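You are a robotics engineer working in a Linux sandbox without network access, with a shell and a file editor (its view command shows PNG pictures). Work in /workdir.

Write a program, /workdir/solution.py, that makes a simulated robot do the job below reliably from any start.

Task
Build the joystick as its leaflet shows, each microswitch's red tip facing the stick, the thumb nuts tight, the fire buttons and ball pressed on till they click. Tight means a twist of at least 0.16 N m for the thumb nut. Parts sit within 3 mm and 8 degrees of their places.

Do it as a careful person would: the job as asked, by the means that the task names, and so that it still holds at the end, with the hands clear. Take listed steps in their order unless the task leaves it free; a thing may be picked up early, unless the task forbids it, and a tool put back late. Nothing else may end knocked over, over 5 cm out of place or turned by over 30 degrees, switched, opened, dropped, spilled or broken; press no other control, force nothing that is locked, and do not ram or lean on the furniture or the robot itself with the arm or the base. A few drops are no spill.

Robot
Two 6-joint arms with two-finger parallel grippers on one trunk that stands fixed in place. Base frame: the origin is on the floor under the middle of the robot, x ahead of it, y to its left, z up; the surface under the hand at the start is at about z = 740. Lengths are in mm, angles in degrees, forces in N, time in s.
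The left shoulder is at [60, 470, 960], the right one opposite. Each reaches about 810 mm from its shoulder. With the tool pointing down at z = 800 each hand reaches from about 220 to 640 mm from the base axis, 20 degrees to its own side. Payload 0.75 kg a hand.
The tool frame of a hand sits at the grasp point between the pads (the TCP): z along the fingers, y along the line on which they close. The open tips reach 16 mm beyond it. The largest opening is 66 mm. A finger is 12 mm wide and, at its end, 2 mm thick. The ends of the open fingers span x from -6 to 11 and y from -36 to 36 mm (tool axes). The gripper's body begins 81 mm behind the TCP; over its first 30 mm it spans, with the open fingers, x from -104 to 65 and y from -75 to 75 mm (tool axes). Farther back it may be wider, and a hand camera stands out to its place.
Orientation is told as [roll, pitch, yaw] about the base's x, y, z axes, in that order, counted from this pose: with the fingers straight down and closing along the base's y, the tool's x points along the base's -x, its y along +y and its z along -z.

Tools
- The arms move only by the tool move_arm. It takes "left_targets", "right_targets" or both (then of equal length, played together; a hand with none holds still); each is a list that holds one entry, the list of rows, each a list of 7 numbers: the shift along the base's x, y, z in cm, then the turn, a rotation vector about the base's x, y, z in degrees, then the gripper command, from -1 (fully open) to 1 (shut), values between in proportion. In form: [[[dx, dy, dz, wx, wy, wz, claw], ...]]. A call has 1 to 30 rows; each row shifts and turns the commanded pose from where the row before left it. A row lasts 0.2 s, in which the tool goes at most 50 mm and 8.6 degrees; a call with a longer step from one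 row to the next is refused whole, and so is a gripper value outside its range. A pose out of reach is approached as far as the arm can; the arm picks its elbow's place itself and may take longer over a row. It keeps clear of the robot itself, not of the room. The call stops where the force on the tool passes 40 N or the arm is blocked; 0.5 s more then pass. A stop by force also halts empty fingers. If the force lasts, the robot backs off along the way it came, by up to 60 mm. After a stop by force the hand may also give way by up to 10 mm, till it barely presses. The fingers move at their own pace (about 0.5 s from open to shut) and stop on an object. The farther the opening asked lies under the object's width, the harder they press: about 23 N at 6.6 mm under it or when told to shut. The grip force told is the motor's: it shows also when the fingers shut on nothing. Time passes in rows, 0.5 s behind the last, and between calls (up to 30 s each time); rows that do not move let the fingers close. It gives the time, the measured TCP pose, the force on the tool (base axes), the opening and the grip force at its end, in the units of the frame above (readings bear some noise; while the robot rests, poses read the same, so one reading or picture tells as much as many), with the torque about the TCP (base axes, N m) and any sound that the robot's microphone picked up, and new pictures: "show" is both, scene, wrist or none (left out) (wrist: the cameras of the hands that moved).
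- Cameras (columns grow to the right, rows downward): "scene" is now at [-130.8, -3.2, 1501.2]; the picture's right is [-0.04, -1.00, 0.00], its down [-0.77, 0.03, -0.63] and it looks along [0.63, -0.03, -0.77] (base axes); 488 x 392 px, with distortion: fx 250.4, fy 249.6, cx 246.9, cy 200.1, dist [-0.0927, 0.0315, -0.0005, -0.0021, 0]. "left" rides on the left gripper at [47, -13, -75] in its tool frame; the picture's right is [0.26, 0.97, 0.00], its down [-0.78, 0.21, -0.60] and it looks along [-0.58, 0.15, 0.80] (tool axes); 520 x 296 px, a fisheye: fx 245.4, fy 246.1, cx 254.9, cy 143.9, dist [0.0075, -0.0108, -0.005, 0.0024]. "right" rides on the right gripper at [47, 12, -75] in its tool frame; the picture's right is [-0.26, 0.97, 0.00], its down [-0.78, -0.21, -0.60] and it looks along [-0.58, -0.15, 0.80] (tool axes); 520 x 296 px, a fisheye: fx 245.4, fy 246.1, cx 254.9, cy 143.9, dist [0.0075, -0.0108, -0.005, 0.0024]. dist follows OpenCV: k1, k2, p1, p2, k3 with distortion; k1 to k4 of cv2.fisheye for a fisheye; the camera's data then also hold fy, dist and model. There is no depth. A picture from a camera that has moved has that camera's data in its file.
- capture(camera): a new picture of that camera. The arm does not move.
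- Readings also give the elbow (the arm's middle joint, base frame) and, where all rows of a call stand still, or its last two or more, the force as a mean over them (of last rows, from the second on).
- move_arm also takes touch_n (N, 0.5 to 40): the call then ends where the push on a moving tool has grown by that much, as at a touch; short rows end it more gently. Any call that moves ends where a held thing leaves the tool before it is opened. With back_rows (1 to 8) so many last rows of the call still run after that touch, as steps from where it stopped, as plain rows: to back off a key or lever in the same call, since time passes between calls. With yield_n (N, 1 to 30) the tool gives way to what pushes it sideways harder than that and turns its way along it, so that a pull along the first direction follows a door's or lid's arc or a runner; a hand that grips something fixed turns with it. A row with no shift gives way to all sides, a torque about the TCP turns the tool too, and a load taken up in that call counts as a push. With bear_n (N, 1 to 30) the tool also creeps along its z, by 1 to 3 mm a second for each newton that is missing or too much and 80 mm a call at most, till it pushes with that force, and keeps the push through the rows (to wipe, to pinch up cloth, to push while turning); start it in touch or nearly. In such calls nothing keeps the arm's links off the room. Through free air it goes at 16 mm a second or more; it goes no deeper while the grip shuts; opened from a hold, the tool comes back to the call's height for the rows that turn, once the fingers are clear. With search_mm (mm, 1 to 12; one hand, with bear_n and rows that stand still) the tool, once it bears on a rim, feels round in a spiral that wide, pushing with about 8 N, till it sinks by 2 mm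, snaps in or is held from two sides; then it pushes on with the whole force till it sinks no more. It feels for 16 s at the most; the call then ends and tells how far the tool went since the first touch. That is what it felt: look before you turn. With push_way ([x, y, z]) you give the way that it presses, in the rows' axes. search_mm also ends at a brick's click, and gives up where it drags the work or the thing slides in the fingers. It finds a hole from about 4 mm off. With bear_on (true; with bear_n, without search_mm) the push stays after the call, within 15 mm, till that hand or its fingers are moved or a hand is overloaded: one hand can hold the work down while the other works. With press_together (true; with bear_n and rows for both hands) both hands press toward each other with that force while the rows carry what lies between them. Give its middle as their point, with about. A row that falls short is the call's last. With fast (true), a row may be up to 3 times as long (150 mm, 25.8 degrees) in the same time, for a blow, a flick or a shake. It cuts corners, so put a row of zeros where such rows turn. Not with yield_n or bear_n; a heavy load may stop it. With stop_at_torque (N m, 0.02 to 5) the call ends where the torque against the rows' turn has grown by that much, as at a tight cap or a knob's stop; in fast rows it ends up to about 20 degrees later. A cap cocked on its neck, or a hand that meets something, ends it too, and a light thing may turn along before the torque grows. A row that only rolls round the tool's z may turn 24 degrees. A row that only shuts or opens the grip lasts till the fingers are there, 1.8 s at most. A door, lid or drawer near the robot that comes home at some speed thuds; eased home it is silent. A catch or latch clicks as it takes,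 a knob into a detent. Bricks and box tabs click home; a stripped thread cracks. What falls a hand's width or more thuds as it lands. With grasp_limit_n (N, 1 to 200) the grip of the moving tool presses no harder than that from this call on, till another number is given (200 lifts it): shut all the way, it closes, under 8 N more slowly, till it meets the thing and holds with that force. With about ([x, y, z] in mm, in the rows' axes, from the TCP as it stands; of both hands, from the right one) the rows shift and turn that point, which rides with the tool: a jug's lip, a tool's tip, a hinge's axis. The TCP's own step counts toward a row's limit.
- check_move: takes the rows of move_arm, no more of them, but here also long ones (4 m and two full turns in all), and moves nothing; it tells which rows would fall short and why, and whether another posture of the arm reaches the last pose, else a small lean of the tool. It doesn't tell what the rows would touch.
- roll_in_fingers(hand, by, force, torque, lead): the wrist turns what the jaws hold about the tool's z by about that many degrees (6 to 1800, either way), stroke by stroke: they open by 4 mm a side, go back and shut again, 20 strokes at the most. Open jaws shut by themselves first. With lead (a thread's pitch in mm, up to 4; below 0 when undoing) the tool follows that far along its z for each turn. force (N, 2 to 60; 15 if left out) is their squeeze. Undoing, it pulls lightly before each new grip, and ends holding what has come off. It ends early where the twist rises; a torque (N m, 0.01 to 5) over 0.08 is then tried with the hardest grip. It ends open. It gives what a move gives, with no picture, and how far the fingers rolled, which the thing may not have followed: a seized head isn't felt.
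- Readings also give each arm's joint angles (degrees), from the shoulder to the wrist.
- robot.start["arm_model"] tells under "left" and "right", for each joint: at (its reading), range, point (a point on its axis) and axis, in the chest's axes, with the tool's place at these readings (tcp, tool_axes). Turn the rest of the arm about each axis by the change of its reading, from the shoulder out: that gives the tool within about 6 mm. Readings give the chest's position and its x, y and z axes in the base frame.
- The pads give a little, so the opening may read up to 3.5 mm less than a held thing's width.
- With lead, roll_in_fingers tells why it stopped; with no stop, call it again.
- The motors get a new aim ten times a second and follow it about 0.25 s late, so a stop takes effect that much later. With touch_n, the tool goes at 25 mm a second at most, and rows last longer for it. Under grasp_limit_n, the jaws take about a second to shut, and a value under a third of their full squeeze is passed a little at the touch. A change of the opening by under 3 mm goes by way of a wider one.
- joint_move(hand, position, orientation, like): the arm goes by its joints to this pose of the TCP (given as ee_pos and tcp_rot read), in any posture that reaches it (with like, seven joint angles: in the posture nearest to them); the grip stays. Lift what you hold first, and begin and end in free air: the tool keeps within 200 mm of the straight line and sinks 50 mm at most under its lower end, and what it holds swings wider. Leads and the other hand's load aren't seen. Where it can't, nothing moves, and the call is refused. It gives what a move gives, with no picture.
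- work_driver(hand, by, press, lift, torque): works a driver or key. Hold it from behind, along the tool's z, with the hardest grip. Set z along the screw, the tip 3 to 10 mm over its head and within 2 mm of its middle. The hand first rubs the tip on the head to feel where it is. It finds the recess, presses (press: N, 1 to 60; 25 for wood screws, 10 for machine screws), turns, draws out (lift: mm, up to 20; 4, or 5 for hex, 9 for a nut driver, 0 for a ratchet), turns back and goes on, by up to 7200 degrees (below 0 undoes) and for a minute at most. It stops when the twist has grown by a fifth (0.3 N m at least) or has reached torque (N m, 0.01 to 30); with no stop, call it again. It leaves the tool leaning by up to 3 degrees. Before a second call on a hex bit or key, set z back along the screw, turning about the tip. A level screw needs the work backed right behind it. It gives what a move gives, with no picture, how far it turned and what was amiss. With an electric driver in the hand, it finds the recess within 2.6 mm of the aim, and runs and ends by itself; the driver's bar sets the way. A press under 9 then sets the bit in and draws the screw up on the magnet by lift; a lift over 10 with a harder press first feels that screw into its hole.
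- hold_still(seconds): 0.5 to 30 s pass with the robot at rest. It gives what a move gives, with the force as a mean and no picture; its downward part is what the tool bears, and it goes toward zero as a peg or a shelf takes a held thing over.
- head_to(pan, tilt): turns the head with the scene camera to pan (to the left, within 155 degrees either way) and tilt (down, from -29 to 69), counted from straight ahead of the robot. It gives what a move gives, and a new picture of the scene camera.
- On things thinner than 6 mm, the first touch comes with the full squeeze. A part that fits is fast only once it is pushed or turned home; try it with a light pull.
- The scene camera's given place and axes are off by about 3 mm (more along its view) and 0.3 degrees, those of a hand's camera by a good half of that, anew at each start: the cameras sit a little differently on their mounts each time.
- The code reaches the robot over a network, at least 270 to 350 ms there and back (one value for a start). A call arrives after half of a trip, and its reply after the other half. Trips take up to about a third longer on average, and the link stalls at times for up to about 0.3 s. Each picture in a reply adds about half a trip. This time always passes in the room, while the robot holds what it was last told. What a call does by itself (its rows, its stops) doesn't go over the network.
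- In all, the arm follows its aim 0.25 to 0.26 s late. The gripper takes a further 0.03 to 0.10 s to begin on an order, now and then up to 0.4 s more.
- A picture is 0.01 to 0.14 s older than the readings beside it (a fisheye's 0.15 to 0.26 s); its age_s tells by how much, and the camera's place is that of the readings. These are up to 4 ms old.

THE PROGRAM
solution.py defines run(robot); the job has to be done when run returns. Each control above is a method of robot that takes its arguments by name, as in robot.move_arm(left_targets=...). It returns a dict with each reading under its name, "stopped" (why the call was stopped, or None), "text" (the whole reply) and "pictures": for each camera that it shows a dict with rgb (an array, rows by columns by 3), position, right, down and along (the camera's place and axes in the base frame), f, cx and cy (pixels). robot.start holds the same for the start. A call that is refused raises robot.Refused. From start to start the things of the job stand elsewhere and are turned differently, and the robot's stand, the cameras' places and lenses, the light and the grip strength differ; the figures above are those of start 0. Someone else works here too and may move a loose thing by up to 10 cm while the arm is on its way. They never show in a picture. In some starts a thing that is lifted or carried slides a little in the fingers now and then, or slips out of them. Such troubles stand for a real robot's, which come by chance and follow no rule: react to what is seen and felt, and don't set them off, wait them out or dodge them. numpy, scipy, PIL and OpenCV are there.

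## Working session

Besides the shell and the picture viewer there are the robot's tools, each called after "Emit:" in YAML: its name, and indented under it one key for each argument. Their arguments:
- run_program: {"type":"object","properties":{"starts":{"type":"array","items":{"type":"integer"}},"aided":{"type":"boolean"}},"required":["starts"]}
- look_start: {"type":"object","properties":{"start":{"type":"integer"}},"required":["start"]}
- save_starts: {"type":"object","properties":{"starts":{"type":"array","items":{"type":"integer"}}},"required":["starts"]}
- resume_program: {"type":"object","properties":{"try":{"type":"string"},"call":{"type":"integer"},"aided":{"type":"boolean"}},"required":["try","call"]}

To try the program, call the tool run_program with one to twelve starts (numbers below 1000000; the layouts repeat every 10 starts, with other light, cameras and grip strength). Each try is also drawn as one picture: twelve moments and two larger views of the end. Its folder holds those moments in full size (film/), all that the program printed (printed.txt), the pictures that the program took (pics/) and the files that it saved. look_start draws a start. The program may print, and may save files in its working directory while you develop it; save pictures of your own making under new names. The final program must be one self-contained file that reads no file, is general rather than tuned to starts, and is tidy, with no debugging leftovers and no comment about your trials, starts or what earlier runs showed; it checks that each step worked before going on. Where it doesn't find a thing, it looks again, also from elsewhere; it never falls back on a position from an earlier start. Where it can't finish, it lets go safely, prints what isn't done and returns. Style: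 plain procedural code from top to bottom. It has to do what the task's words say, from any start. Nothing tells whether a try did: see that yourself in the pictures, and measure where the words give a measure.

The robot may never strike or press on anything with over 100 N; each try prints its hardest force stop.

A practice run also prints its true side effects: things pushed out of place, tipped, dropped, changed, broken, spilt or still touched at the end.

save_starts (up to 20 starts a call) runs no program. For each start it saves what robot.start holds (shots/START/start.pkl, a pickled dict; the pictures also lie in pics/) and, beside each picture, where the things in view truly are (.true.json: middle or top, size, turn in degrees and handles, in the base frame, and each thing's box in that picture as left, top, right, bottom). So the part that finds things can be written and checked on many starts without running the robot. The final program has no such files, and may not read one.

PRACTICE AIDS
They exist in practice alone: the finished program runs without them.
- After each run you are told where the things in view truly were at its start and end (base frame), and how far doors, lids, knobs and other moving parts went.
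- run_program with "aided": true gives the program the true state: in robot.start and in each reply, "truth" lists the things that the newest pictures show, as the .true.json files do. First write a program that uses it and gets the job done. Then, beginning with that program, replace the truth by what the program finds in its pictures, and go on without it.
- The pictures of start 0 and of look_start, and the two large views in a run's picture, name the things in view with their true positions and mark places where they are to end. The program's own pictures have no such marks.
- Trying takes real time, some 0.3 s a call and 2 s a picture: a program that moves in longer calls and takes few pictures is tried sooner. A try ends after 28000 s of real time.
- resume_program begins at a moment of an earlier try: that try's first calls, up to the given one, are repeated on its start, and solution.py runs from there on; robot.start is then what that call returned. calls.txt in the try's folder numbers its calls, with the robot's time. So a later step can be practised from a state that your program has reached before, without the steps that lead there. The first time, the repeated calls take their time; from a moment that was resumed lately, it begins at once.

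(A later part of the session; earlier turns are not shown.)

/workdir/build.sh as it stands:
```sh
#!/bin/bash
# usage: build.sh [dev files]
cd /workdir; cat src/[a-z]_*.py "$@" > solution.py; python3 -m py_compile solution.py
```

```bash
cd /workdir && ls src dev && wc -l src/*.py && ./build.sh dev/dbg.py dev/x2.py && python -m py_compile solution.py && python -m pyflakes solution.py 2>/dev/null | head
```

```text
dev:
arm0.py
base.py
blobs.py
c1.py
c2.py
c3.py
calib.py
dbg.py
e1.py
e2.py
e3.py
e50.py
e51.py
e52.py
ed1.py
ed2.py
errs.py
f1.py
f2.py
f3.py
fake.py
held.py
held2.py
heldstat.py
heldtrue.py
ins.py
k1.py
k2.py
k3.py
last.sh
lay.py
lg.sh
lib.py
m1.py
m2.py
m3.py
m4.py
mask.py
mont.py
mv.py
mv2.py
mv3.py
mv4.py
mv5.py
n1.py
o1.py
o2.py
offl.py
p1.py
p2.py
picks.py
plan.py
qs.py
r1.py
r2.py
r3.py
r4.py
r5.py
r6.py
r7.py
r8.py
r9.py
reach.py
refit.py
rel.py
shape.py
show.py
sim.py
stat.py
sub.py
sum.sh
t1.py
t2.py
t7.py
t_fb.py
t_fp.py
t_ly.py
t_res.py
t_tip.py
tip.py
top.py
track.py
u1.py
u2.py
v1.py
v2.py
v3.py
v4.py
vis0.py
x1.py
x2.py
zoom.py

src:
a_pose.py
b_arm.py
c_edge.py
d_things.py
e_sight.py
f_room.py
g_plan.py
h_take.py
i_setup.py
j_fit.py
k_finish.py
l_job.py
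   79 src/a_pose.py
  244 src/b_arm.py
  200 src/c_edge.py
  100 src/d_things.py
  142 src/e_sight.py
  224 src/f_room.py
  127 src/g_plan.py
  217 src/h_take.py
  157 src/i_setup.py
  157 src/j_fit.py
  168 src/k_finish.py
  134 src/l_job.py
 1949 total
```

```bash
cd /workdir && cat src/h_take.py src/j_fit.py
```

```text
# ------------------------------------------------------------------------ finding, taking, laying down

LARGE = ("case", "cover", "gate")
GOOD_FIT = dict(case=0.62, cover=0.4, gate=0.5, shaft=0.4, nut=0.62, button=0.5, washer=0.55, bush=0.6, switch=0.62, ball=0.6)
FALLEN = dict(nut=90, button=80)   # the tilt of a part that lies on its side


def resting_height(kind):
    return TABLE + GATE_HEIGHT * (kind == "gate" and not now["gate taken"])


def see_fallen(pic, kind, place):
    """The pose of a part that lies on its side near a place, if one does."""
    T = frame(turn=(0, FALLEN[kind], 0)) @ flat(0, 0, -HULL[kind][:, 2].max() / 2)
    guesses = [flat(*place, TABLE - apply(T, HULL[kind])[:, 2].min(), yaw) @ T for yaw in range(0, 360, 20)]
    T, quality, _ = locate(pic, [dict(s, weight=1) for s in SOLIDS[kind]], guesses, 38, (0.5, 8, 8, 12, 1, 0.3))
    return T if quality > 1.31 * GOOD_FIT[kind] else None


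def candidates(kind, pic, blobs, near):
    """Guesses at a thing's pose from a picture's patches: the likely ones first, among those the nearest to a place."""
    eye, guesses = pic["pose"][:3, 3], []
    middle = resting_height(kind) + HULL[kind][:, 2].max() / 2

    def rank(blob):
        shunned = sum(norm(blob["at"] - place) < 30 for place in now["shunned"])
        return max(unlikeness(kind, blob), 5) + norm(blob["at"] - near) / 100 + 6 * shunned

    for blob in sorted(blobs, key=rank):
        at = blob["at"] - (blob["at"] - eye[:2]) * (middle - TABLE - 6) / (eye[2] - TABLE)
        taken = [distance(FOOTPRINT, apply(inv(known["case"]), (*at, TABLE + 5))) < 8] if "case" in known and kind != "case" else []
        if unlikeness(kind, blob) < 30 and not any(taken + [norm(at - T[:2, 3]) < 15 for T in guesses]):
            guesses.append(flat(*at, resting_height(kind), blob["yaw"]))
    return guesses


def reach_to(hand, T):
    return norm(T[:2, 3] - arms[hand]["shoulder"][:2])


def nearest_hand(T):
    return min(HANDS, key=lambda hand: (bool(arms[hand]["held"]), reach_to(hand, T)))


def examine(hand, kind, guess, heading=None, sure=False):
    """Look at a place from close by. Gives the thing's pose if it lies there. Views of the case also calibrate the arm."""
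    park(OTHER[hand])
    pic = look_at(hand, guess[:3, 3] + (45 if kind == "case" and is_built("shaft") else 10) * UP, 1.45 if kind in LARGE else 1.1, heading)
    if kind in ("case", "gate"):
        yaws = [turn + flip for turn in ((-4, 0, 4) if sure else range(-10, 11, 4)) for flip in ((0,) if sure or kind == "gate" else (0, 180))]
    else:
        yaws = [0] if kind in ROUND else range(0, 360, 5 if kind == "cover" else 12)
    solids, doubt = (assembly(), (10, 10, 10, 3, 3, 8)) if kind == "case" else (SOLIDS[kind], (8, 8, 0.5, 0.3, 0.3, 8))
    T, quality, information = locate(pic, solids, [guess @ flat(0, 0, 0, yaw) for yaw in yaws], 38, doubt)
    fallen = see_fallen(pic, kind, guess[:2, 3]) if kind in FALLEN and quality < 0.75 else None
    if fallen is not None or quality < GOOD_FIT["cover" if kind == "case" and is_built("cover") else kind]:
        return fallen
    if kind == "nut" and locate(pic, SOLIDS["washer"], [T], 8, doubt)[1] > quality:
        return None
    if kind == "case" and not built:
        T = add_sighting(hand, pic, T, information, now["case moves"])
    if kind == "gate" and not now["gate taken"]:
        stand = SOLIDS["rest"] + moved(SOLIDS["shaft"], SHAFT_ON_REST) * (not now["shaft taken"])
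        T = max(T @ TURNS["gate"], key=lambda M: fit(pic, stand, M, (1, 1, 1, 0.5, 0.5, 1), (3, 2), [(SOLIDS["gate"], T)])[1])
        known["rest"] = T
    trim_map(pic, T)
    return flat(*T[:2, 3], guess[2, 3], yaw_of(T))


def guesses_at(kind, near):
    """Places where a thing may lie: as the head sees the table, and then as the hands see it from above."""
    if kind == "case" and "case was" in now:
        near = now["case was"][:2, 3]
        turned = [flat(*near, TABLE, yaw_of(now["case was"]) + turn) for turn in range(-49, 50, 7)]
        T = locate(now["scene"], assembly(), turned, 130, (8, 8, 0.5, 0.3, 0.3, 8))[0]
        yield flat(*T[:2, 3], TABLE, yaw_of(T))
    yield from candidates(kind, now["scene"], now["blobs"], near)[:6]
    for place in sorted(itertools.product((330, 540), range(-280, 500, 180)), key=lambda place: norm(np.subtract(place, near))):
        hand = nearest_hand(flat(*place))
        park(OTHER[hand])
        pic = look_at(hand, np.r_[place, TABLE], 2.2)
        yield from candidates(kind, pic, blobs_in(top_view(pic, np.subtract(place, 140), (280, 280), 2.0)), place)[:2]


def find(kind, near=(300, 0)):
    """The pose of a thing: the patches that look like it are examined in turn."""
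    for guess in guesses_at(kind, near):
        T = examine(nearest_hand(guess), kind, guess)
        if T is not None:
            explain(apply(T, HULL[kind]))
            return T
    raise Trouble(f"no {kind} is to be seen")


def lose_case():
    now["case was"] = known.pop("case")
    raise Trouble("the case is not where it was")


def study_case(hand, turns):
    """Calibrate an arm by views of the case from several sides."""
    out = known["case"][:2, 3] - arms[hand]["shoulder"][:2]
    seen = 0
    for turn in turns:
        T = examine(hand, "case", known["case"], np.degrees(np.arctan2(out[1], out[0])) + turn, sure=True)
        if T is not None:
            known["case"], seen = T, seen + 1
    if seen < 2:
        lose_case()


def is_gripped(hand):
    way = arms[hand]["held"]["way"]
    return way["least"] < opening(hand) < way["opening"] - 3


def check_grip(hand):
    if not is_gripped(hand):
        lose_thing(hand)


def grip(hand, kind, way, pose, lift):
    """Shut the fingers on a thing that has this pose in the tool frame, and lift it."""
    start = tool(hand)
    set_fingers(hand, 0)
    arms[hand]["held"] = dict(kind=kind, way=way, pose=pose, gripped=pose)
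    if is_gripped(hand) and lift:
        glide(hand, raised(start, lift), pace=0.15)
    if not is_gripped(hand) or (lift and tool(hand)[2, 3] < start[2, 3] + lift / 3):
        if kind == "case" and is_gripped(hand):
            now["lifting range"] = reach_to(hand, start @ pose) - 15
        glide(hand, start, pace=0.15, free=False)
        let_go(hand, way["opening"])
        raise Trouble(f"the {kind} did not come up")


def find_flange(hand, way):
    """Narrow the fingers about a button's cap and set their tips on its flange, so that it cannot tip between them."""
    for _ in range(3):
        set_fingers(hand, way["width"] + 2)
        if opening(hand) < way["width"] + 4:
            break
        let_go(hand, way["opening"], 3)
    touch_down(hand)


def take(plan, lift=22):
    """Check a thing's place from just above it, grip it and lift it."""
    hand, kind, way, T = plan["hand"], plan["kind"], plan["way"], plan["at"]
    hover = 26 if kind in ("case", "ball") else 16
    view = raised(T @ plan["grip"], 54 if kind == "shaft" else hover + 12)
    view[:2, 3] += 1.6 * max(inv(plan["grip"])[0, 3] - 15, 0) * unit(view[:2, 0])   # the thing's foot is in the picture
    park(OTHER[hand])
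    arms[hand]["claw"] = claw_for(way["opening"] + 14)
    travel(hand, solve(hand, view))
    solids = assembly() if kind == "case" else SOLIDS[kind]
    doubt = (0.4, 4, 4, 4, 0.3, 0.3) if has_fallen(T) else (4, 4, 0.4, 0.3, 0.3, 4)
    seen, quality, _ = locate(snap(hand), solids, [T], 12, doubt, bodies(kind))
    if quality < 0.7 * GOOD_FIT[kind]:
        known.pop("rest" if kind in ("shaft", "gate") else kind, None)
        raise Trouble(f"the {kind} is not where it was")
    seen = frame((seen - T)[:3, 3]) @ T if kind in ROUND else flat(*seen[:3, 3], yaw_of(seen))
    by_cap = way is HOLDS["button"][0]
    goal = raised(seen @ plan["grip"], 3.5 * by_cap)
    arms[hand]["claw"] = claw_for(way["opening"])
    glide(hand, raised(goal, hover))
    settle(hand, raised(goal, hover), 1.5, tries=2)
    glide(hand, raised(goal, 0.5), pace=0.2)
    settle(hand, goal, 1.0, tries=2)
    if norm(apply(tool(hand), TIP) - apply(goal, TIP)) > 5:
        raise Trouble(f"the fingers did not get down to the {kind}")
    if by_cap:
        find_flange(hand, way)
        goal = raised(goal, apply(tool(hand), TIP)[2] - apply(goal, TIP)[2])
    missed = apply(inv(tool(hand)), apply(goal, TIP)) - TIP
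    grip(hand, kind, way, frame(missed * (1, 0, 1)) @ inv(plan["grip"]), lift)
    now[kind + " taken"] = True


def see_held(hand, pic):
    """Correct the pose of the thing in the fingers by a picture. Unless it has plainly slid, it is near where it was gripped."""
    held = arms[hand]["held"]
    kind, others, pivot = held["kind"], bodies(held["kind"]), apply(inv(held["gripped"]), np.subtract(TIP, (0, 0, 4)))
    T, quality, shown = fit(pic, SOLIDS[kind], tool(hand) @ held["gripped"], (1.5, 1.5, 0.4, 0.7, 0.7, 1.5), (6, 4, 3, 2, 2), others, pivot)
    doubt = (3, 3, 2, 6, 6, 3) if kind in ("switch", "gate", "cover") else (3, 3, 0.5 if kind in ("shaft", "washer") else 2, 0.7, 0.7, 1)
    slid, better, _ = fit(pic, SOLIDS[kind], tool(hand) @ held["pose"], doubt, (10, 6, 4, 3, 2, 2), others, pivot)
    if shown.any() and max(quality, better) < (0.25 if kind == "washer" else 0.5) * GOOD_FIT[kind]:
        raise Trouble(f"the {kind} has slid in the fingers")
    if better > quality + 0.12:
        T, held["gripped"] = slid, inv(tool(hand)) @ slid
    held["pose"] = inv(tool(hand)) @ T


def let_go(hand, width, rise=30):
    """Open the fingers and raise them. Fingers that open against something would take it along, and are eased first."""
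    set_fingers(hand, width)
    arms[hand]["held"] = None
    goal = raised(tool(hand), rise)
    for _ in range(4):
        if opening(hand) < min(width, 65) - 2.5:
            set_fingers(hand, opening(hand) - 0.2)
            glide(hand, raised(tool(hand), 5), pace=0.1, free=False)
            set_fingers(hand, width)
    glide(hand, goal, pace=0.3)


def lay_down(hand, place):
    """Lay the held thing on the table."""
    held = arms[hand]["held"]
    travel(hand, solve(hand, raised(place, 15) @ inv(held["pose"])))
    check_grip(hand)
    goal = place @ inv(held["pose"])
    goal = raised(goal, max(0, TABLE + 1 - apply(goal, hand_points(held["way"]["opening"])[0])[:, 2].min()))
    glide(hand, raised(goal, -1), pace=0.1, free=False)
    let_go(hand, held["way"]["opening"])


# ------------------------------------------------------------------------------------- fitting a part

STROKE = 220.0   # how far the wrist turns a nut at a time


def see_case(hand, pic, seat):
    """Correct the case's pose, most of all about a seat, by a picture."""
    held = arms[hand]["held"]
    others = [(SOLIDS[held["kind"]], tool(hand) @ held["pose"])] if held else []
    guess = flat(*known["case"][:2, 3], TABLE, yaw_of(known["case"]))
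    T, quality, _ = fit(pic, assembly(), guess, (3, 3, 0.8 if is_built("cover") else 1.5, 0.4, 0.4, 2), (8, 5, 3, 2, 2), others, seat[:3, 3])
    if quality < (0.35 if is_built("cover") else 0.45):
        lose_case()
    known["case"] = T


def over(hand, seat, height):
    """The tool pose that has the held part at a height above its seat."""
    return known["case"] @ flat(0, 0, height) @ seat @ inv(arms[hand]["held"]["pose"])


def part_error(hand, seat):
    """Where the held part is from its seat, in the case's axes."""
    return (inv(known["case"]) @ tool(hand) @ arms[hand]["held"]["pose"])[:3, 3] - seat[:3, 3]


def look_down(hand, seat):
    check_grip(hand)
    pic = snap(hand)
    see_held(hand, pic)
    held = arms[hand]["held"]
    if held["kind"] != "cover":
        see_case(hand, pic, seat)
    if "floor" in held:
        known["case"] = raised(known["case"], height_of(hand, seat) - (tool(hand) @ held["gripped"])[2, 3] + held["floor"])


def wrist_turns(hand, q, error, point):
    """The turns of the wrist's joints that, with a swing of the shoulder, shift a point and yaw the tool as wanted."""
    return np.r_[0, 0, 0, np.linalg.solve(jacobian(hand, q, point)[np.ix_([0, 1, 2, 5], [1, 3, 4, 5])], error)[1:]]


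def amends(hand, goal):
    point, T = arms[hand]["held"]["pose"][:3, 3], tool(hand)
    yaw = 0 if arms[hand]["held"]["kind"] in ROUND else turn_of(goal @ inv(T))[2]
    return wrist_turns(hand, joints(hand), np.r_[apply(goal, point) - apply(T, point), yaw], point)


def line_up(hand, goal):
    """Turn the wrist's joints till a swing of the shoulder would bring the held part to where it is in the goal pose."""
    for _ in range(3):
        change = amends(hand, goal)
        change *= np.abs(change) > [1, 1, 1, 0.17, 0.15, 0.5]
        if change.any():
            step_to(hand, joints(hand) + change)


def height_of(hand, seat):
    return part_error(hand, seat)[2]


def sink(hand, seat, floor):
    """Lower the held part to a height over its seat, gently at first and faster while it follows. Tells how high it stays."""
    stride, stalls = 3.5, 0
    while stalls < 2 and height_of(hand, seat) > floor + 0.7:
        height = height_of(hand, seat)
        glide(hand, over(hand, seat, max(height - stride, floor - 2)), pace=0.15, free=False)
        stride, stalls = (min(2 * stride, 12), 0) if height - height_of(hand, seat) > 1.2 else (4.5, stalls + 1)
    return height_of(hand, seat)


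def rub(hand, seat, radius, push):
    """Slide the held part round in a spiral about its seat's middle, bearing on it lightly."""
    held = arms[hand]["held"]
    size = np.abs(HULL[held["kind"]][:, :2]).max()
    middle = swung(hand, joints(hand) + amends(hand, over(hand, seat, height_of(hand, seat))), push)
    grown = np.sqrt(np.linspace(0.02, 1, 26))
    spiral = [np.r_[radius * k * spin(2, 1080 * k)[:2, 0], 0, 25 / size * k * np.sin(i * 1.1)] for i, k in enumerate(grown)]
    step_to(hand, [middle + wrist_turns(hand, middle, offset, held["pose"][:3, 3]) for offset in spiral] + [middle], free=False)


def feel_floor(hand, seat):
    """Set the held nut on the cover beside its stud: the step into its thread is too small to be told without this level."""
    held, beside = arms[hand]["held"], flat(0, 23) @ seat
    glide(hand, over(hand, beside, 14))
    glide(hand, over(hand, beside, 3), pace=0.15)
    touch_down(hand)
    held["floor"] = (tool(hand) @ held["gripped"])[2, 3]
    known["case"] = raised(known["case"], height_of(hand, beside))
    glide(hand, over(hand, beside, 17), pace=0.2)
    glide(hand, over(hand, seat, 17))


def has_tipped(hand):
    """Whether the held part has tipped between the fingers. It then seems lower than it is."""
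    held, pic, spot = arms[hand]["held"], snap(hand), frame(np.subtract(TIP, (0, 0, 4)))
    guesses = [tool(hand) @ spot @ frame(turn=(0, angle, 0)) @ inv(spot) @ held["pose"] for angle in (0, -16, 16, -30, 30)]
    fits = [fit(pic, SOLIDS[held["kind"]], T, (2, 2, 1, 2, 2, 2), others=bodies(), pivot=(inv(held["pose"]) @ spot)[:3, 3]) for T in guesses]
    T, quality, _ = max(fits, key=lambda found: found[1])
    if quality < fits[0][1] + 0.15 or tilt_of(T) < 9:
        return False
    held["pose"] = inv(tool(hand)) @ T
    return True


def start_thread(hand, seat):
    """Turn the held nut on its stud. If it does not sink, it is turned back. Tells whether it has caught."""
    roll = joints(hand)[5]
    step_to(hand, np.r_[swung(hand, joints(hand), 1.5)[:5], min(roll + STROKE, 160)], free=False)
    cocked = norm(part_error(hand, seat)[:2]) > 4.3 or has_tipped(hand)
    if not cocked and 2.5 < height_of(hand, seat) < STEPS["nut"]["home"]:
        return True
    step_to(hand, np.r_[joints(hand)[:5], roll], free=False)
    if cocked:
        raise Trouble("the nut is cocked on its stud")
    return False


def push_in(hand, seat, radius):
    """Lower a part that has begun to go in. Tells whether it is home."""
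    kind = arms[hand]["held"]["kind"]
    entry, home, release = (STEPS[kind][name] for name in ("entry", "home", "release"))
    for tries in range(3):
        if sink(hand, seat, release) < home + tries * (entry - home) / 5:
            return True
        if kind == "button":   # more pushing would tip it over
            raise Trouble("the button is cocked in its hole")
        rub(hand, seat, radius, 2.5)
    return False


def enter(hand, seat):
    """Feel about the seat's middle till the held part goes in."""
    kind = arms[hand]["held"]["kind"]
    entry = STEPS[kind]["entry"]
    for radius in (1.2, 1.6, 2.2, 1.4, 2.6):
        for _ in range(3):
            step_to(hand, swung(hand, solve(hand, over(hand, seat, entry)), -5.5), pace=0.2)
            look_down(hand, seat)
            if norm(part_error(hand, seat)[:2]) < 4 and 2 < height_of(hand, seat) - entry < 10:
                break
        line_up(hand, over(hand, seat, entry))
        step_to(hand, swung(hand, joints(hand), height_of(hand, seat) - entry + 2), pace=0.1, free=False)
        for push in (2.5, 3.0):
            if height_of(hand, seat) > entry - 1.4:
                rub(hand, seat, radius, push)
        check_grip(hand)
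        if kind == "nut":
            if height_of(hand, seat) < entry - 0.4 and start_thread(hand, seat):
                return
        elif height_of(hand, seat) < entry - 1.1 and push_in(hand, seat, radius):
            if kind == "switch" and has_tipped(hand):
                raise Trouble("the switch has tipped on its pins")
            return
    raise Trouble(f"the {kind} does not go in")
```

```bash
cd /workdir && cat src/b_arm.py src/k_finish.py src/l_job.py
```

```text
# ------------------------------------------------------------------------------------------- arms
# An arm's six angles: heading, pitch of the upper arm, elbow bend, forearm roll, wrist bend, tool roll.

FRICTION = np.array([0.15, 1.3, 0.45, 0.14, 0.24, 0.19])   # how far a joint trails its command
SOFTNESS = np.array([0.3, 0.3, 0.15, 0.55, 0.55, 0.55])    # how far it gives way, degrees per N m
FINGERS_DOWN = np.diag([-1.0, 1.0, -1.0, 1.0])
TIP = (4.2, 0.0, 16.5)   # the middle between the fingertips, in the tool frame
arms = {}
now = {}


def spin(axis, angle):
    """Rotation matrices about one of the axes, for an array of angles."""
    c, s = np.cos(np.radians(angle)), np.sin(np.radians(angle))
    i, j = (axis + 1) % 3, (axis + 2) % 3
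    R = np.zeros(np.shape(angle) + (3, 3))
    R[..., axis, axis], R[..., i, i], R[..., j, j], R[..., i, j], R[..., j, i] = 1, c, c, -s, s
    return R


def links(hand, q):
    """Elbow, wrist and tool pose at joint angles q (one set or many)."""
    arm, q = arms[hand], np.asarray(q, float)
    upper = spin(2, q[..., 0]) @ spin(1, q[..., 1])
    fore = upper @ spin(1, q[..., 2])
    R = fore @ spin(0, q[..., 3]) @ spin(1, q[..., 4]) @ spin(0, q[..., 5]) @ spin(1, 90.0)
    elbow = arm["shoulder"] + arm["lengths"][0] * upper[..., 0]
    wrist = elbow + arm["lengths"][1] * fore[..., 0]
    T = np.zeros(q.shape[:-1] + (4, 4))
    T[..., :3, :3], T[..., :3, 3], T[..., 3, 3] = R, wrist + arm["lengths"][2] * R[..., 2], 1
    return elbow, wrist, T


def forward(hand, q):
    return links(hand, q)[2]


def solve(hand, T):
    """Joint angles for tool poses; the elbow's bend is negative where the arm is too short."""
    a, b, c = arms[hand]["lengths"]
    v = T[..., :3, 3] - c * T[..., :3, 2] - arms[hand]["shoulder"]
    span = np.linalg.norm(v, axis=-1)
    bend = np.arccos(np.clip((span**2 - a * a - b * b) / (2 * a * b), -1, 1))
    heading = np.degrees(np.arctan2(v[..., 1], v[..., 0]))
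    pitch = np.degrees(-np.arcsin(v[..., 2] / span) - np.arctan2(b * np.sin(bend), a + b * np.cos(bend)))
    bend = np.degrees(bend)
    M = np.swapaxes(spin(2, heading) @ spin(1, pitch + bend), -1, -2) @ T[..., :3, :3] @ spin(1, -90.0)
    wrist = np.degrees([np.arctan2(M[..., 1, 0], -M[..., 2, 0]), np.arccos(np.clip(M[..., 0, 0], -1, 1)),
                        np.arctan2(M[..., 0, 1], M[..., 0, 2])])
    return np.stack([heading, pitch, bend - np.maximum(span - a - b, 0), *wrist], -1)


def jacobian(hand, q, point=(0, 0, 0)):
    """Shift of a point that rides with the tool, and turn of the tool, per degree of each joint."""
    T = forward(hand, q + np.vstack([np.zeros(6), 0.01 * np.eye(6)]))
    return np.array([np.r_[apply(M, point) - apply(T[0], point), turn_of(M @ inv(T[0]))] for M in T[1:]]).T / 0.01


def read_pose(hand):
    T = frame(now["reply"][hand + "_ee_pos"])
    T[:3, :3] = Rotation.from_euler("xyz", now["reply"][hand + "_tcp_rot"], degrees=True).as_matrix()
    return T @ FINGERS_DOWN


def read_joints(hand):
    return solve(hand, read_pose(hand))


def joints(hand):
    """The true joint angles: the motors' readings plus their calibrated offsets."""
    return read_joints(hand) + arms[hand]["offset"]


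def tool(hand):
    return forward(hand, joints(hand))


def opening(hand):
    return now["reply"][hand + "_gripper_width"]


def set_up_arm(hand):
    start = now["robot"].start
    model = start["arm_model"][hand]
    point = np.array(model["point"] + [model["tcp"]])[[1, 3, 5, 7]]
    arms[hand] = arm = dict(shoulder=point[0] + np.round(start["chest position"], -1), side=np.sign(point[0, 1]),
                            lengths=np.linalg.norm(np.diff(point, axis=0), axis=1), offset=np.zeros(6), claw=-1.0, held=None)
    arm["causes"] = np.r_[5, 5, 0, 0, 2, FRICTION, np.zeros(6)]
    arm["doubt"] = np.diag(np.r_[np.zeros(6), 25, 25, 1, 1, 4, np.square(0.3 * FRICTION), np.full(6, 0.04)])
    lose_command(hand)
    limits = np.delete(np.array(model["range"]), 2, 0)
    zero = (arm["command"] - np.delete(model["at"], 2)) * [0, 1, 1, 0, 1, 0]
    arm["low"], arm["high"] = limits[:, 0] + zero, limits[:, 1] + zero
    arm["low"][2], arm["low"][4] = 12, 8


def slack(hand, q):
    """How many degrees each of the true joint angles keeps from its limits."""
    arm = arms[hand]
    reading = q - arm["offset"]
    return np.minimum(reading - arm["low"], arm["high"] - reading)


def call(name, **arguments):
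    try:
        reply = getattr(now["robot"], name)(**arguments)
    except now["robot"].Refused as refusal:
        raise Trouble(f"the robot refused a call: {refusal}") from None
    now["reply"] = {**now["reply"], **reply}
    now["clicks"] += any(sound in str(reply.get("heard")) for sound in ("click", "snap"))
    return now["reply"]


def drive(hand, commands, pace=1.0, **options):
    """Play commanded joint angles, in rows short enough for the arm. Tells whether they all ran."""
    arm = arms[hand]
    rows = []
    for q in np.clip(commands, arm["low"] - 3, arm["high"] - 0.2):
        longest = [12, 12, np.clip((min(q[2], arm["command"][2]) - 25) / 4, 1.5, 12), 12, 12, 12]
        for count in range(1 + int(np.abs((q - arm["command"]) / longest).max()), 400):
            T = forward(hand, np.linspace(arm["command"], q, count + 1))
            shift = np.diff(T[:, :3, 3], axis=0)
            turn = Rotation.from_matrix(T[1:, :3, :3] @ np.swapaxes(T[:-1, :3, :3], 1, 2)).as_rotvec(degrees=True)
            if np.linalg.norm(shift, axis=1).max() < 40 * pace and np.linalg.norm(turn, axis=1).max() < 8.4:
                break
        rows += np.c_[shift / 10, turn, np.full(count, arm["claw"])].tolist()
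        arm["command"] = q
    for first in range(0, len(rows), 30):
        reply = call("move_arm", **{hand + "_targets": [rows[first:first + 30]]}, **options)
        if reply["stopped"] or "out of reach" in reply["text"]:
            lose_command(hand)
            if arm["held"] and "left the tool" in str(reply["stopped"]):
                lose_thing(hand)
            return False
    return True


def lag_terms(hand, q, way):
    """How far each joint trails its command per unit of each cause: weights on the links, friction, drift."""
    here, there = (np.c_[elbow[:, 2], wrist[:, 2], 100 * T[:, 2, :3]] for elbow, wrist, T in (links(hand, [q]), links(hand, q + np.eye(6))))
    return np.c_[0.057 * SOFTNESS[:, None] * (there - here), np.diag(way), np.eye(6)]


def learn_lag(hand, way, travelled):
    """After a move through free air, refine the causes of lag and the commanded pose, as a Kalman filter does."""
    arm, q = arms[hand], read_joints(hand)
    per_offset = np.linalg.inv(jacobian(hand, q))
    per_offset[:, 3:] = per_offset[:, 3:] @ read_pose(hand)[:3, :3]
    H = np.c_[-per_offset, lag_terms(hand, q, way)]
    P = arm["doubt"] + np.diag(np.r_[np.zeros(17), 0.002 + 0.01 * np.minimum(travelled, 3)])
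    gain = P @ H.T @ np.linalg.inv(H @ P @ H.T + np.diag(np.where(way, 0.1, 3 * FRICTION) ** 2))
    change = gain @ (arm["command"] - q - H[:, 6:] @ arm["causes"])
    arm["command"] = arm["command"] + per_offset @ change[:6]
    arm["causes"], arm["doubt"] = arm["causes"] + change[6:], P - gain @ H @ P


def lose_command(hand):
    """The robot has set its commanded pose anew, to about where the tool is."""
    arms[hand]["command"] = read_joints(hand)
    arms[hand]["doubt"] += np.diag(np.r_[[64] * 3, [1] * 3, np.zeros(17)])


def lose_thing(hand):
    """The grip has given way. If the fingers are not shut, they have caught the thing at a narrower place."""
    held = arms[hand]["held"]
    if 3 < opening(hand) < held["way"]["least"]:
        held["way"] = dict(held["way"], least=3)
        raise Trouble(f"the {held['kind']} has slid in the fingers")
    arms[hand]["held"] = None
    raise Trouble(f"the {held['kind']} has slipped out of the fingers")


def step_to(hand, path, free=True, **options):
    """Go through true joint angles, each joint led by its lag."""
    arm = arms[hand]
    path = np.vstack([read_joints(hand), np.atleast_2d(path) - arm["offset"]])
    way, commands = np.zeros(6), []
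    for before, q in zip(path, path[1:]):
        turns = np.where(np.abs(q - before) > 0.02, np.sign(q - before), way)
        led = [before] * bool(turns[1] != way[1] and np.abs(q - before).max() > 0.6)
        led += list(np.linspace(before, q, 2 + int(abs(q[2] - before[2]) / 15))[1:])
        commands += [angles + lag_terms(hand, angles, turns) @ arm["causes"] for angles in led]
        way = turns
    if not drive(hand, commands + commands[-1:], **options):
        return False
    if free:
        learn_lag(hand, way, np.ptp(path, axis=0))
    return True


def glide(hand, goal, **options):
    """Go to a tool pose along a straight line."""
    start = tool(hand)
    change = six(inv(start) @ goal)
    count = 1 + int(norm(change[:3]) / 15)
    path = solve(hand, np.array([start @ frame(*np.split(change * k / count, 2)) for k in range(1, count + 1)]))
    path[:, 2] = np.maximum(path[:, 2], 8)
    return step_to(hand, path, **options)


def settle(hand, goal, within=0.6, point=TIP, tries=4):
    """Bring a point that rides with the tool to its place in the goal pose; the wrist makes the small amends."""
    for _ in range(tries):
        q = joints(hand)
        T = forward(hand, q)
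        error = np.r_[apply(goal, point) - apply(T, point), turn_of(goal @ inv(T))]
        if norm(error[:2]) < within and abs(error[2]) < 0.4 + within and norm(error[3:]) < 0.6 + within:
            return True
        wanted = solve(hand, goal) - q
        free = np.abs(wanted) > [0.3, 0, 0.4, 0, 0, 0]
        free[1] = free[2] or abs(error[2]) > 0.7
        weight = np.array([1, 1, 1, 0.2, 0.2, 1])
        change = np.zeros(6)
        change[free] = np.linalg.lstsq(jacobian(hand, q, point)[:, free] * weight[:, None], error * weight, rcond=None)[0]
        step_to(hand, q + (wanted if np.abs(wanted).max() > 2 else change))
    return False


def swung(hand, q, drop):
    """Joint angles after the shoulder alone has lowered the tool. While the other joints rest, they cannot jerk it aside."""
    return q - np.eye(6)[1] * drop / jacobian(hand, q, TIP)[2, 1]


def touch_down(hand):
    """Lower the tool till it rests on something, and so stays farther behind than a sticking joint would."""
    start, height = joints(hand), apply(tool(hand), TIP)[2]
    for drop in np.arange(6.5, 22, 2.5):
        step_to(hand, swung(hand, start, drop), pace=0.1, free=False)
        if apply(tool(hand), TIP)[2] > height - drop + 4.2:
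            return


def claw_for(width):
    return float(np.clip(1 - width / 33, -1, 1))


def set_fingers(hand, width):
    """Open or shut the fingers, with the arm at ease."""
    if arms[hand]["held"]:
        step_to(hand, joints(hand), free=False)
    arms[hand]["claw"] = claw_for(width)
    drive(hand, [arms[hand]["command"]])


# ------------------------------------------------------------------------- bringing a part home

TIGHT = 0.19   # the twist, in N m, that a nut is tightened to


def look_again(hand):
    """Take a picture of the part that was let go last, from where the fingers rose to."""
    goal = solve(hand, known["case"] @ now["unchecked"]["view"])
    if norm((forward(hand, goal) - tool(hand))[:3, 3]) > 12:
        travel(hand, goal, margin=4)
    elif abs(goal[5] - joints(hand)[5]) > 5:
        step_to(hand, np.r_[joints(hand)[:5], goal[5]])
    if opening(hand) < 39:
        set_fingers(hand, 60)
    return snap(hand)


def see_fitted(hand):
    """The pose, counted from its seat, of the part that was let go last; None if it is not to be seen there."""
    (kind, seat), pic = built[-1], look_again(hand)
    see_case(hand, pic, seat)
    home, others = known["case"] @ seat, [body for i, body in enumerate(bodies()) if i != len(built)]
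    T, quality, _ = fit(pic, SOLIDS[kind], home, (1, 1, 2, 1, 1, 1), (6, 4, 3, 2, 2), others)
    for lift in (2, 6):
        askew, better, _ = fit(pic, SOLIDS[kind], raised(home, lift), (4, 4, 3, 15, 15, 8), (10, 8, 6, 4, 3, 2, 2), others)
        if better > quality + 0.1:
            T, quality = askew, better - 0.1
    if quality < GOOD_FIT[kind] and kind in ("switch", "nut", "button"):
        tipped = [raised(home, 3) @ frame(turn=30 * spin(2, way)[:, 0]) for way in range(0, 360, 45)]
        askew, better, _ = locate(pic, SOLIDS[kind], [home, *tipped], 25 if kind == "nut" else 12, (6, 6, 3, 10, 10, 15), others)
        if better > quality + 0.15:
            T, quality = askew, better - 0.1
    return inv(home) @ T if quality > 0.7 * GOOD_FIT[kind] else None


def is_astray(pose):
    return norm(pose[:2, 3]) > 6 or tilt_of(pose) > 22


def take_back(hand, pose):
    """Grip the part that was let go last as it was held, and lift it off its seat. A part that is not seen is only struck off."""
    (kind, seat), held = built.pop(), now["unchecked"]["held"]
    now["unchecked"] = None
    if pose is not None:
        spot, yaw = apply(inv(held["pose"]), TIP), 0 if kind in ROUND else yaw_of(pose)
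        goal = known["case"] @ seat @ flat(*apply(pose, spot), yaw) @ frame(-spot) @ inv(held["pose"])
        set_fingers(hand, held["way"]["width"] + STEPS[kind]["gap"] / 2 + 3 + tilt_of(pose) / 5)
        glide(hand, raised(goal, 14))
        settle(hand, raised(goal, 14))
        glide(hand, goal, pace=0.1, free=False)
        grip(hand, kind, held["way"], held["pose"], 15)
    raise Trouble(f"the {kind} does not sit as it should")


def touch_top(hand, point):
    """Set the shut fingertips on a point from above."""
    poses = np.array([flat(*point, yaw) @ FINGERS_DOWN @ frame(-np.array(TIP)) for yaw in ANY_TURN])
    cost = pose_costs(hand, raised(poses, 4), 0, 3, -2, extra=np.abs(solve(hand, poses)[:, 5] - joints(hand)[5]) / 100)
    if not np.isfinite(cost.min()):
        raise Trouble("a part in the case is out of reach")
    goal = poses[cost.argmin()]
    if built[-1][0] in ("gate", "cover", "washer"):
        glide(hand, raised(tool(hand), 30))
    glide(hand, raised(tool(hand), max(0, goal[2, 3] + 12 - tool(hand)[2, 3])))
    arms[hand]["claw"] = 1.0
    travel(hand, solve(hand, raised(goal, 7)), margin=2)
    settle(hand, raised(goal, 7))
    glide(hand, raised(goal, -2.5), pace=0.1, free=False)


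def bear(hand, force):
    """Push straight down with about that force."""
    q = joints(hand)
    step_to(hand, q - 0.0573 * force * SOFTNESS * jacobian(hand, q, TIP)[2], pace=0.15, free=False)


def tamp(hand, pose):
    """Set the fingers on the highest spot of a part that lies askew, and stir it toward the middle of its seat."""
    kind, seat = built[-1]
    points = apply(known["case"] @ seat @ pose, HULL[kind] * (0.7, 0.7, 1))
    touch_top(hand, points[points[:, 2].argmax()])
    middle, there = swung(hand, joints(hand), 2.5), -(known["case"] @ seat)[:2, :2] @ pose[:2, 3]
    spots = [there * k for k in np.linspace(0, 1, 6)] + [there + 1.6 * spin(2, angle)[:2, 0] for angle in range(0, 720, 40)] + [there]
    step_to(hand, [middle + wrist_turns(hand, middle, np.r_[spot, 0, 0], TIP) for spot in spots], free=False)
    bear(hand, 5)
    glide(hand, raised(tool(hand), 30), pace=0.3)


def press_till_click(hand):
    """Push harder and harder on what is under the fingers, till it clicks."""
    for force in (6, 11, 16, 21, 26):
        if not now["clicks"]:
            bear(hand, force)


def grip_nut(hand, seat, height, offset):
    """Look at the nut on its stud, take the case to lie under it, and grip it at an offset from the wrist's axis."""
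    home, pic = known["case"] @ seat, look_again(hand)
    T, quality, _ = locate(pic, SOLIDS["nut"], [raised(home, height)], 14, (4, 4, 1.5, 0.5, 0.5, 1), bodies()[:len(built)])
    under = flat(*(T - home)[:2, 3]) @ known["case"]
    turned, match, _ = fit(pic, assembly(), under, (0.3, 0.3, 0.1, 0.1, 0.1, 3), pivot=seat[:3, 3])
    if quality < 0.7 * GOOD_FIT["nut"] or match < 0.27:
        pose = see_fitted(hand)
        if pose is None or is_astray(pose):
            take_back(hand, pose)
        raise Trouble("the nut is not where it was")
    known["case"] = turned if match > 0.35 else under
    goal = flat(*T[:2, 3], T[2, 3] + 23.5, yaw_of(tool(hand) @ FINGERS_DOWN)) @ FINGERS_DOWN @ flat(-offset, 0)
    glide(hand, raised(goal, 0.5), pace=0.2)
    settle(hand, goal, 0.6, (0, 0, 12), 2)
    set_fingers(hand, 0)
    step_to(hand, swung(hand, joints(hand), 1.0), free=False)
    return T[2, 3] - home[2, 3]


def roll(hand, angle, step, **options):
    """Turn the wrist by an angle, so much in each row. Tells whether it came to the end."""
    return drive(hand, [arms[hand]["command"] + np.eye(6)[5] * turn for turn in np.arange(step, angle + 0.1, step)], **options)


def screw_down(hand, seat):
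    """Turn the nut down in long strokes, and then in short ones till two of them have been stopped by a twist of TIGHT."""
    state = now["unchecked"]
    for _ in range(25):
        if sum(state["stops"]) >= 2 and state["height"] < 1:
            return
        state["height"] = grip_nut(hand, seat, state["height"], TIP[0] if state["seated"] else 0.8)
        if state["seated"]:
            state["seated"] = not roll(hand, 36, 3, stop_at_torque=TIGHT if len(state["stops"]) < 3 else 0.165)
            state["stops"].append(state["seated"])
            state["view"] = state["view"] @ flat(0, 0, 0, 9)   # the next grip meets the nut's corners otherwise
            if state["seated"]:
                roll(hand, 14, 2)
        else:
            state["seated"] = not roll(hand, min(STROKE, 165 - joints(hand)[5]), 8, stop_at_torque=0.1)
        step_to(hand, joints(hand), free=False)
        let_go(hand, 42, 18)
    raise Trouble("the nut does not get tight")


def bring_home(hand):
    """Check the part that was let go last, and screw, press or tamp it till it sits as it should."""
    kind, seat = built[-1]
    aside, above = (3.5, 9) if kind == "shaft" else (2.5, 2.5)
    if kind == "nut":
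        screw_down(hand, seat)
    for tries in range(5):
        pose = see_fitted(hand)
        if pose is None:
            if now["unchecked"].setdefault("missed", tries) < tries:
                take_back(hand, pose)
            now["unchecked"]["view"] = now["unchecked"]["view"] @ frame((-12, 0, -8))
        elif is_astray(pose) and (kind == "switch" or (kind == "button" and not now["clicks"])):
            take_back(hand, pose)
        elif kind in ("button", "ball") and not now["clicks"]:
            touch_top(hand, apply(known["case"] @ seat @ pose, (0, 0, HULL[kind][:, 2].max())))
            press_till_click(hand)
            glide(hand, raised(tool(hand), 25), pace=0.3)
        elif kind in ("nut", "button", "ball") or (norm(pose[:2, 3]) < aside and pose[2, 3] < above and tilt_of(pose) < 7):
            now["unchecked"] = None
            return
        elif tries < 3 and kind != "shaft":
            tamp(hand, pose)
        else:
            take_back(hand, pose)
    raise Trouble(f"the {kind} does not sit as it should")


# ------------------------------------------------------------------------------------- the whole job

PATIENCE = 7   # how many mishaps a step may have


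def holder():
    return next((hand for hand in HANDS if arms[hand]["held"]), None)


def fetch(kind):
    """Take a part in a grip that fits it into the case. If it lies where no such grip is to be had, it is laid elsewhere first."""
    seats, near = free_seats(kind), (300, 0)
    for tries in range(5):
        if tries or is_built("cover"):
            get_bearings()
        T = known["rest"] @ SHAFT_ON_REST if kind == "shaft" else find(kind, near)
        plan = plan_direct(kind, T, seats)
        if plan["cost"] < (np.inf if kind == "shaft" else 7):
            break
        if kind == "shaft":
            raise Trouble("the shaft is out of reach")
        near = shift(kind, T)[:2, 3]
    else:
        raise Trouble(f"there is no way to fit the {kind}")
    if kind == "cover":   # it will hide the case, which is therefore looked at now, from the same posture
        park(OTHER[plan["hand"]])
        travel(plan["hand"], solve(plan["hand"], raised(known["case"] @ seats[0], 18) @ plan["grip"]))
        see_case(plan["hand"], snap(plan["hand"]), seats[0])
    take(plan)


def put_in(hand):
    """Carry the held part over its seat, feel it in and let it go."""
    held = arms[hand]["held"]
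    kind = held["kind"]
    turned, costs = seat_costs(hand, kind, free_seats(kind), inv(held["pose"])[None])
    if not np.isfinite(costs.min()):
        raise Trouble(f"the {kind} cannot be fitted as it is held")
    seat = turned[costs.argmin()]
    park(OTHER[hand])
    travel(hand, solve(hand, over(hand, seat, STEPS[kind]["clear"])))
    look_down(hand, seat)
    now["clicks"] = 0
    if kind == "nut":
        feel_floor(hand, seat)
    enter(hand, seat)
    if kind in ("button", "ball"):
        press_till_click(hand)
    rise = 66 if kind == "shaft" else 20 if kind == "nut" else 30
    view, height = raised(inv(known["case"]) @ over(hand, seat, STEPS[kind]["release"]), rise), height_of(hand, seat)
    built.append((kind, seat))
    now["unchecked"] = dict(hand=hand, held=held, view=view, height=height, seated=False, stops=[])
    let_go(hand, opening(hand) + STEPS[kind]["gap"], rise)


def build_in(kind):
    """Build in the next part of a kind, going on from where the last try ended. Tells whether all of that kind are in."""
    if not now["unchecked"]:
        if not holder():
            if not is_built("cover") and not bring_case():
                return False
            fetch(kind)
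        put_in(holder())
    bring_home(now["unchecked"]["hand"])
    return not len(free_seats(kind))


def put_away(hand):
    """Lay the held thing on a free place; the shaft goes back on its rest."""
    held = arms[hand]["held"]
    kind = held["kind"]
    if kind == "shaft" and "rest" in known:
        places, costs = known["rest"] @ SHAFT_ON_REST @ TURNS[kind], 0.0
    else:
        places, costs = free_places(kind)
    if not len(places):
        raise Trouble(f"there is no room to lay the {kind} down")
    lay_down(hand, places[pose_costs(hand, places @ inv(held["pose"]), held["way"]["opening"], 10, -20, kind, costs).argmin()])
    now[kind + " taken"] = kind != "shaft"


def recover(trouble):
    """After a mishap, look over the table again. Unless only the case was lost, a held part is laid down to be taken anew."""
    print(f"Trying again, as {trouble}.")
    if holder() and arms[holder()]["held"]["kind"] == "case":
        put_away(holder())
    case_lost = "case" not in known
    get_bearings()
    hand = holder()
    if hand:
        check_grip(hand)
        if arms[hand]["held"]["kind"] != "shaft" and (not case_lost or arms[hand]["held"]["kind"] == "cover"):
            put_away(hand)


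def persist(action, *arguments):
    """Repeat an action till it tells that it is done, and put up with some mishaps."""
    trouble, mishaps = None, 0
    for _ in range(30):
        try:
            if trouble:
                recover(trouble)
            trouble = None
            if action(*arguments):
                return
        except Trouble as mishap:
            trouble, mishaps = mishap, mishaps + 1
            if mishaps > PATIENCE:
                break
    raise trouble or Trouble("a step does not come to an end")


def stand_clear():
    """Lay down what is held and take both hands away."""
    for hand in HANDS:
        try:
            if arms[hand]["held"]:
                put_away(hand)
            park(hand)
        except Trouble as trouble:
            print(f"The {hand} hand is not clear: {trouble}.")


def run(robot):
    try:
        wake_up(robot)
        persist(get_ready)
        for kind in STEPS:
            persist(build_in, kind)
        print("The joystick is built.")
    except Trouble as trouble:
        left = [kind for kind in STEPS if len(free_seats(kind)) or (now["unchecked"] and built[-1][0] == kind)]
        print(f"Stopped, as {trouble}. Not done: {', '.join(left)}.")
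    stand_clear()
```

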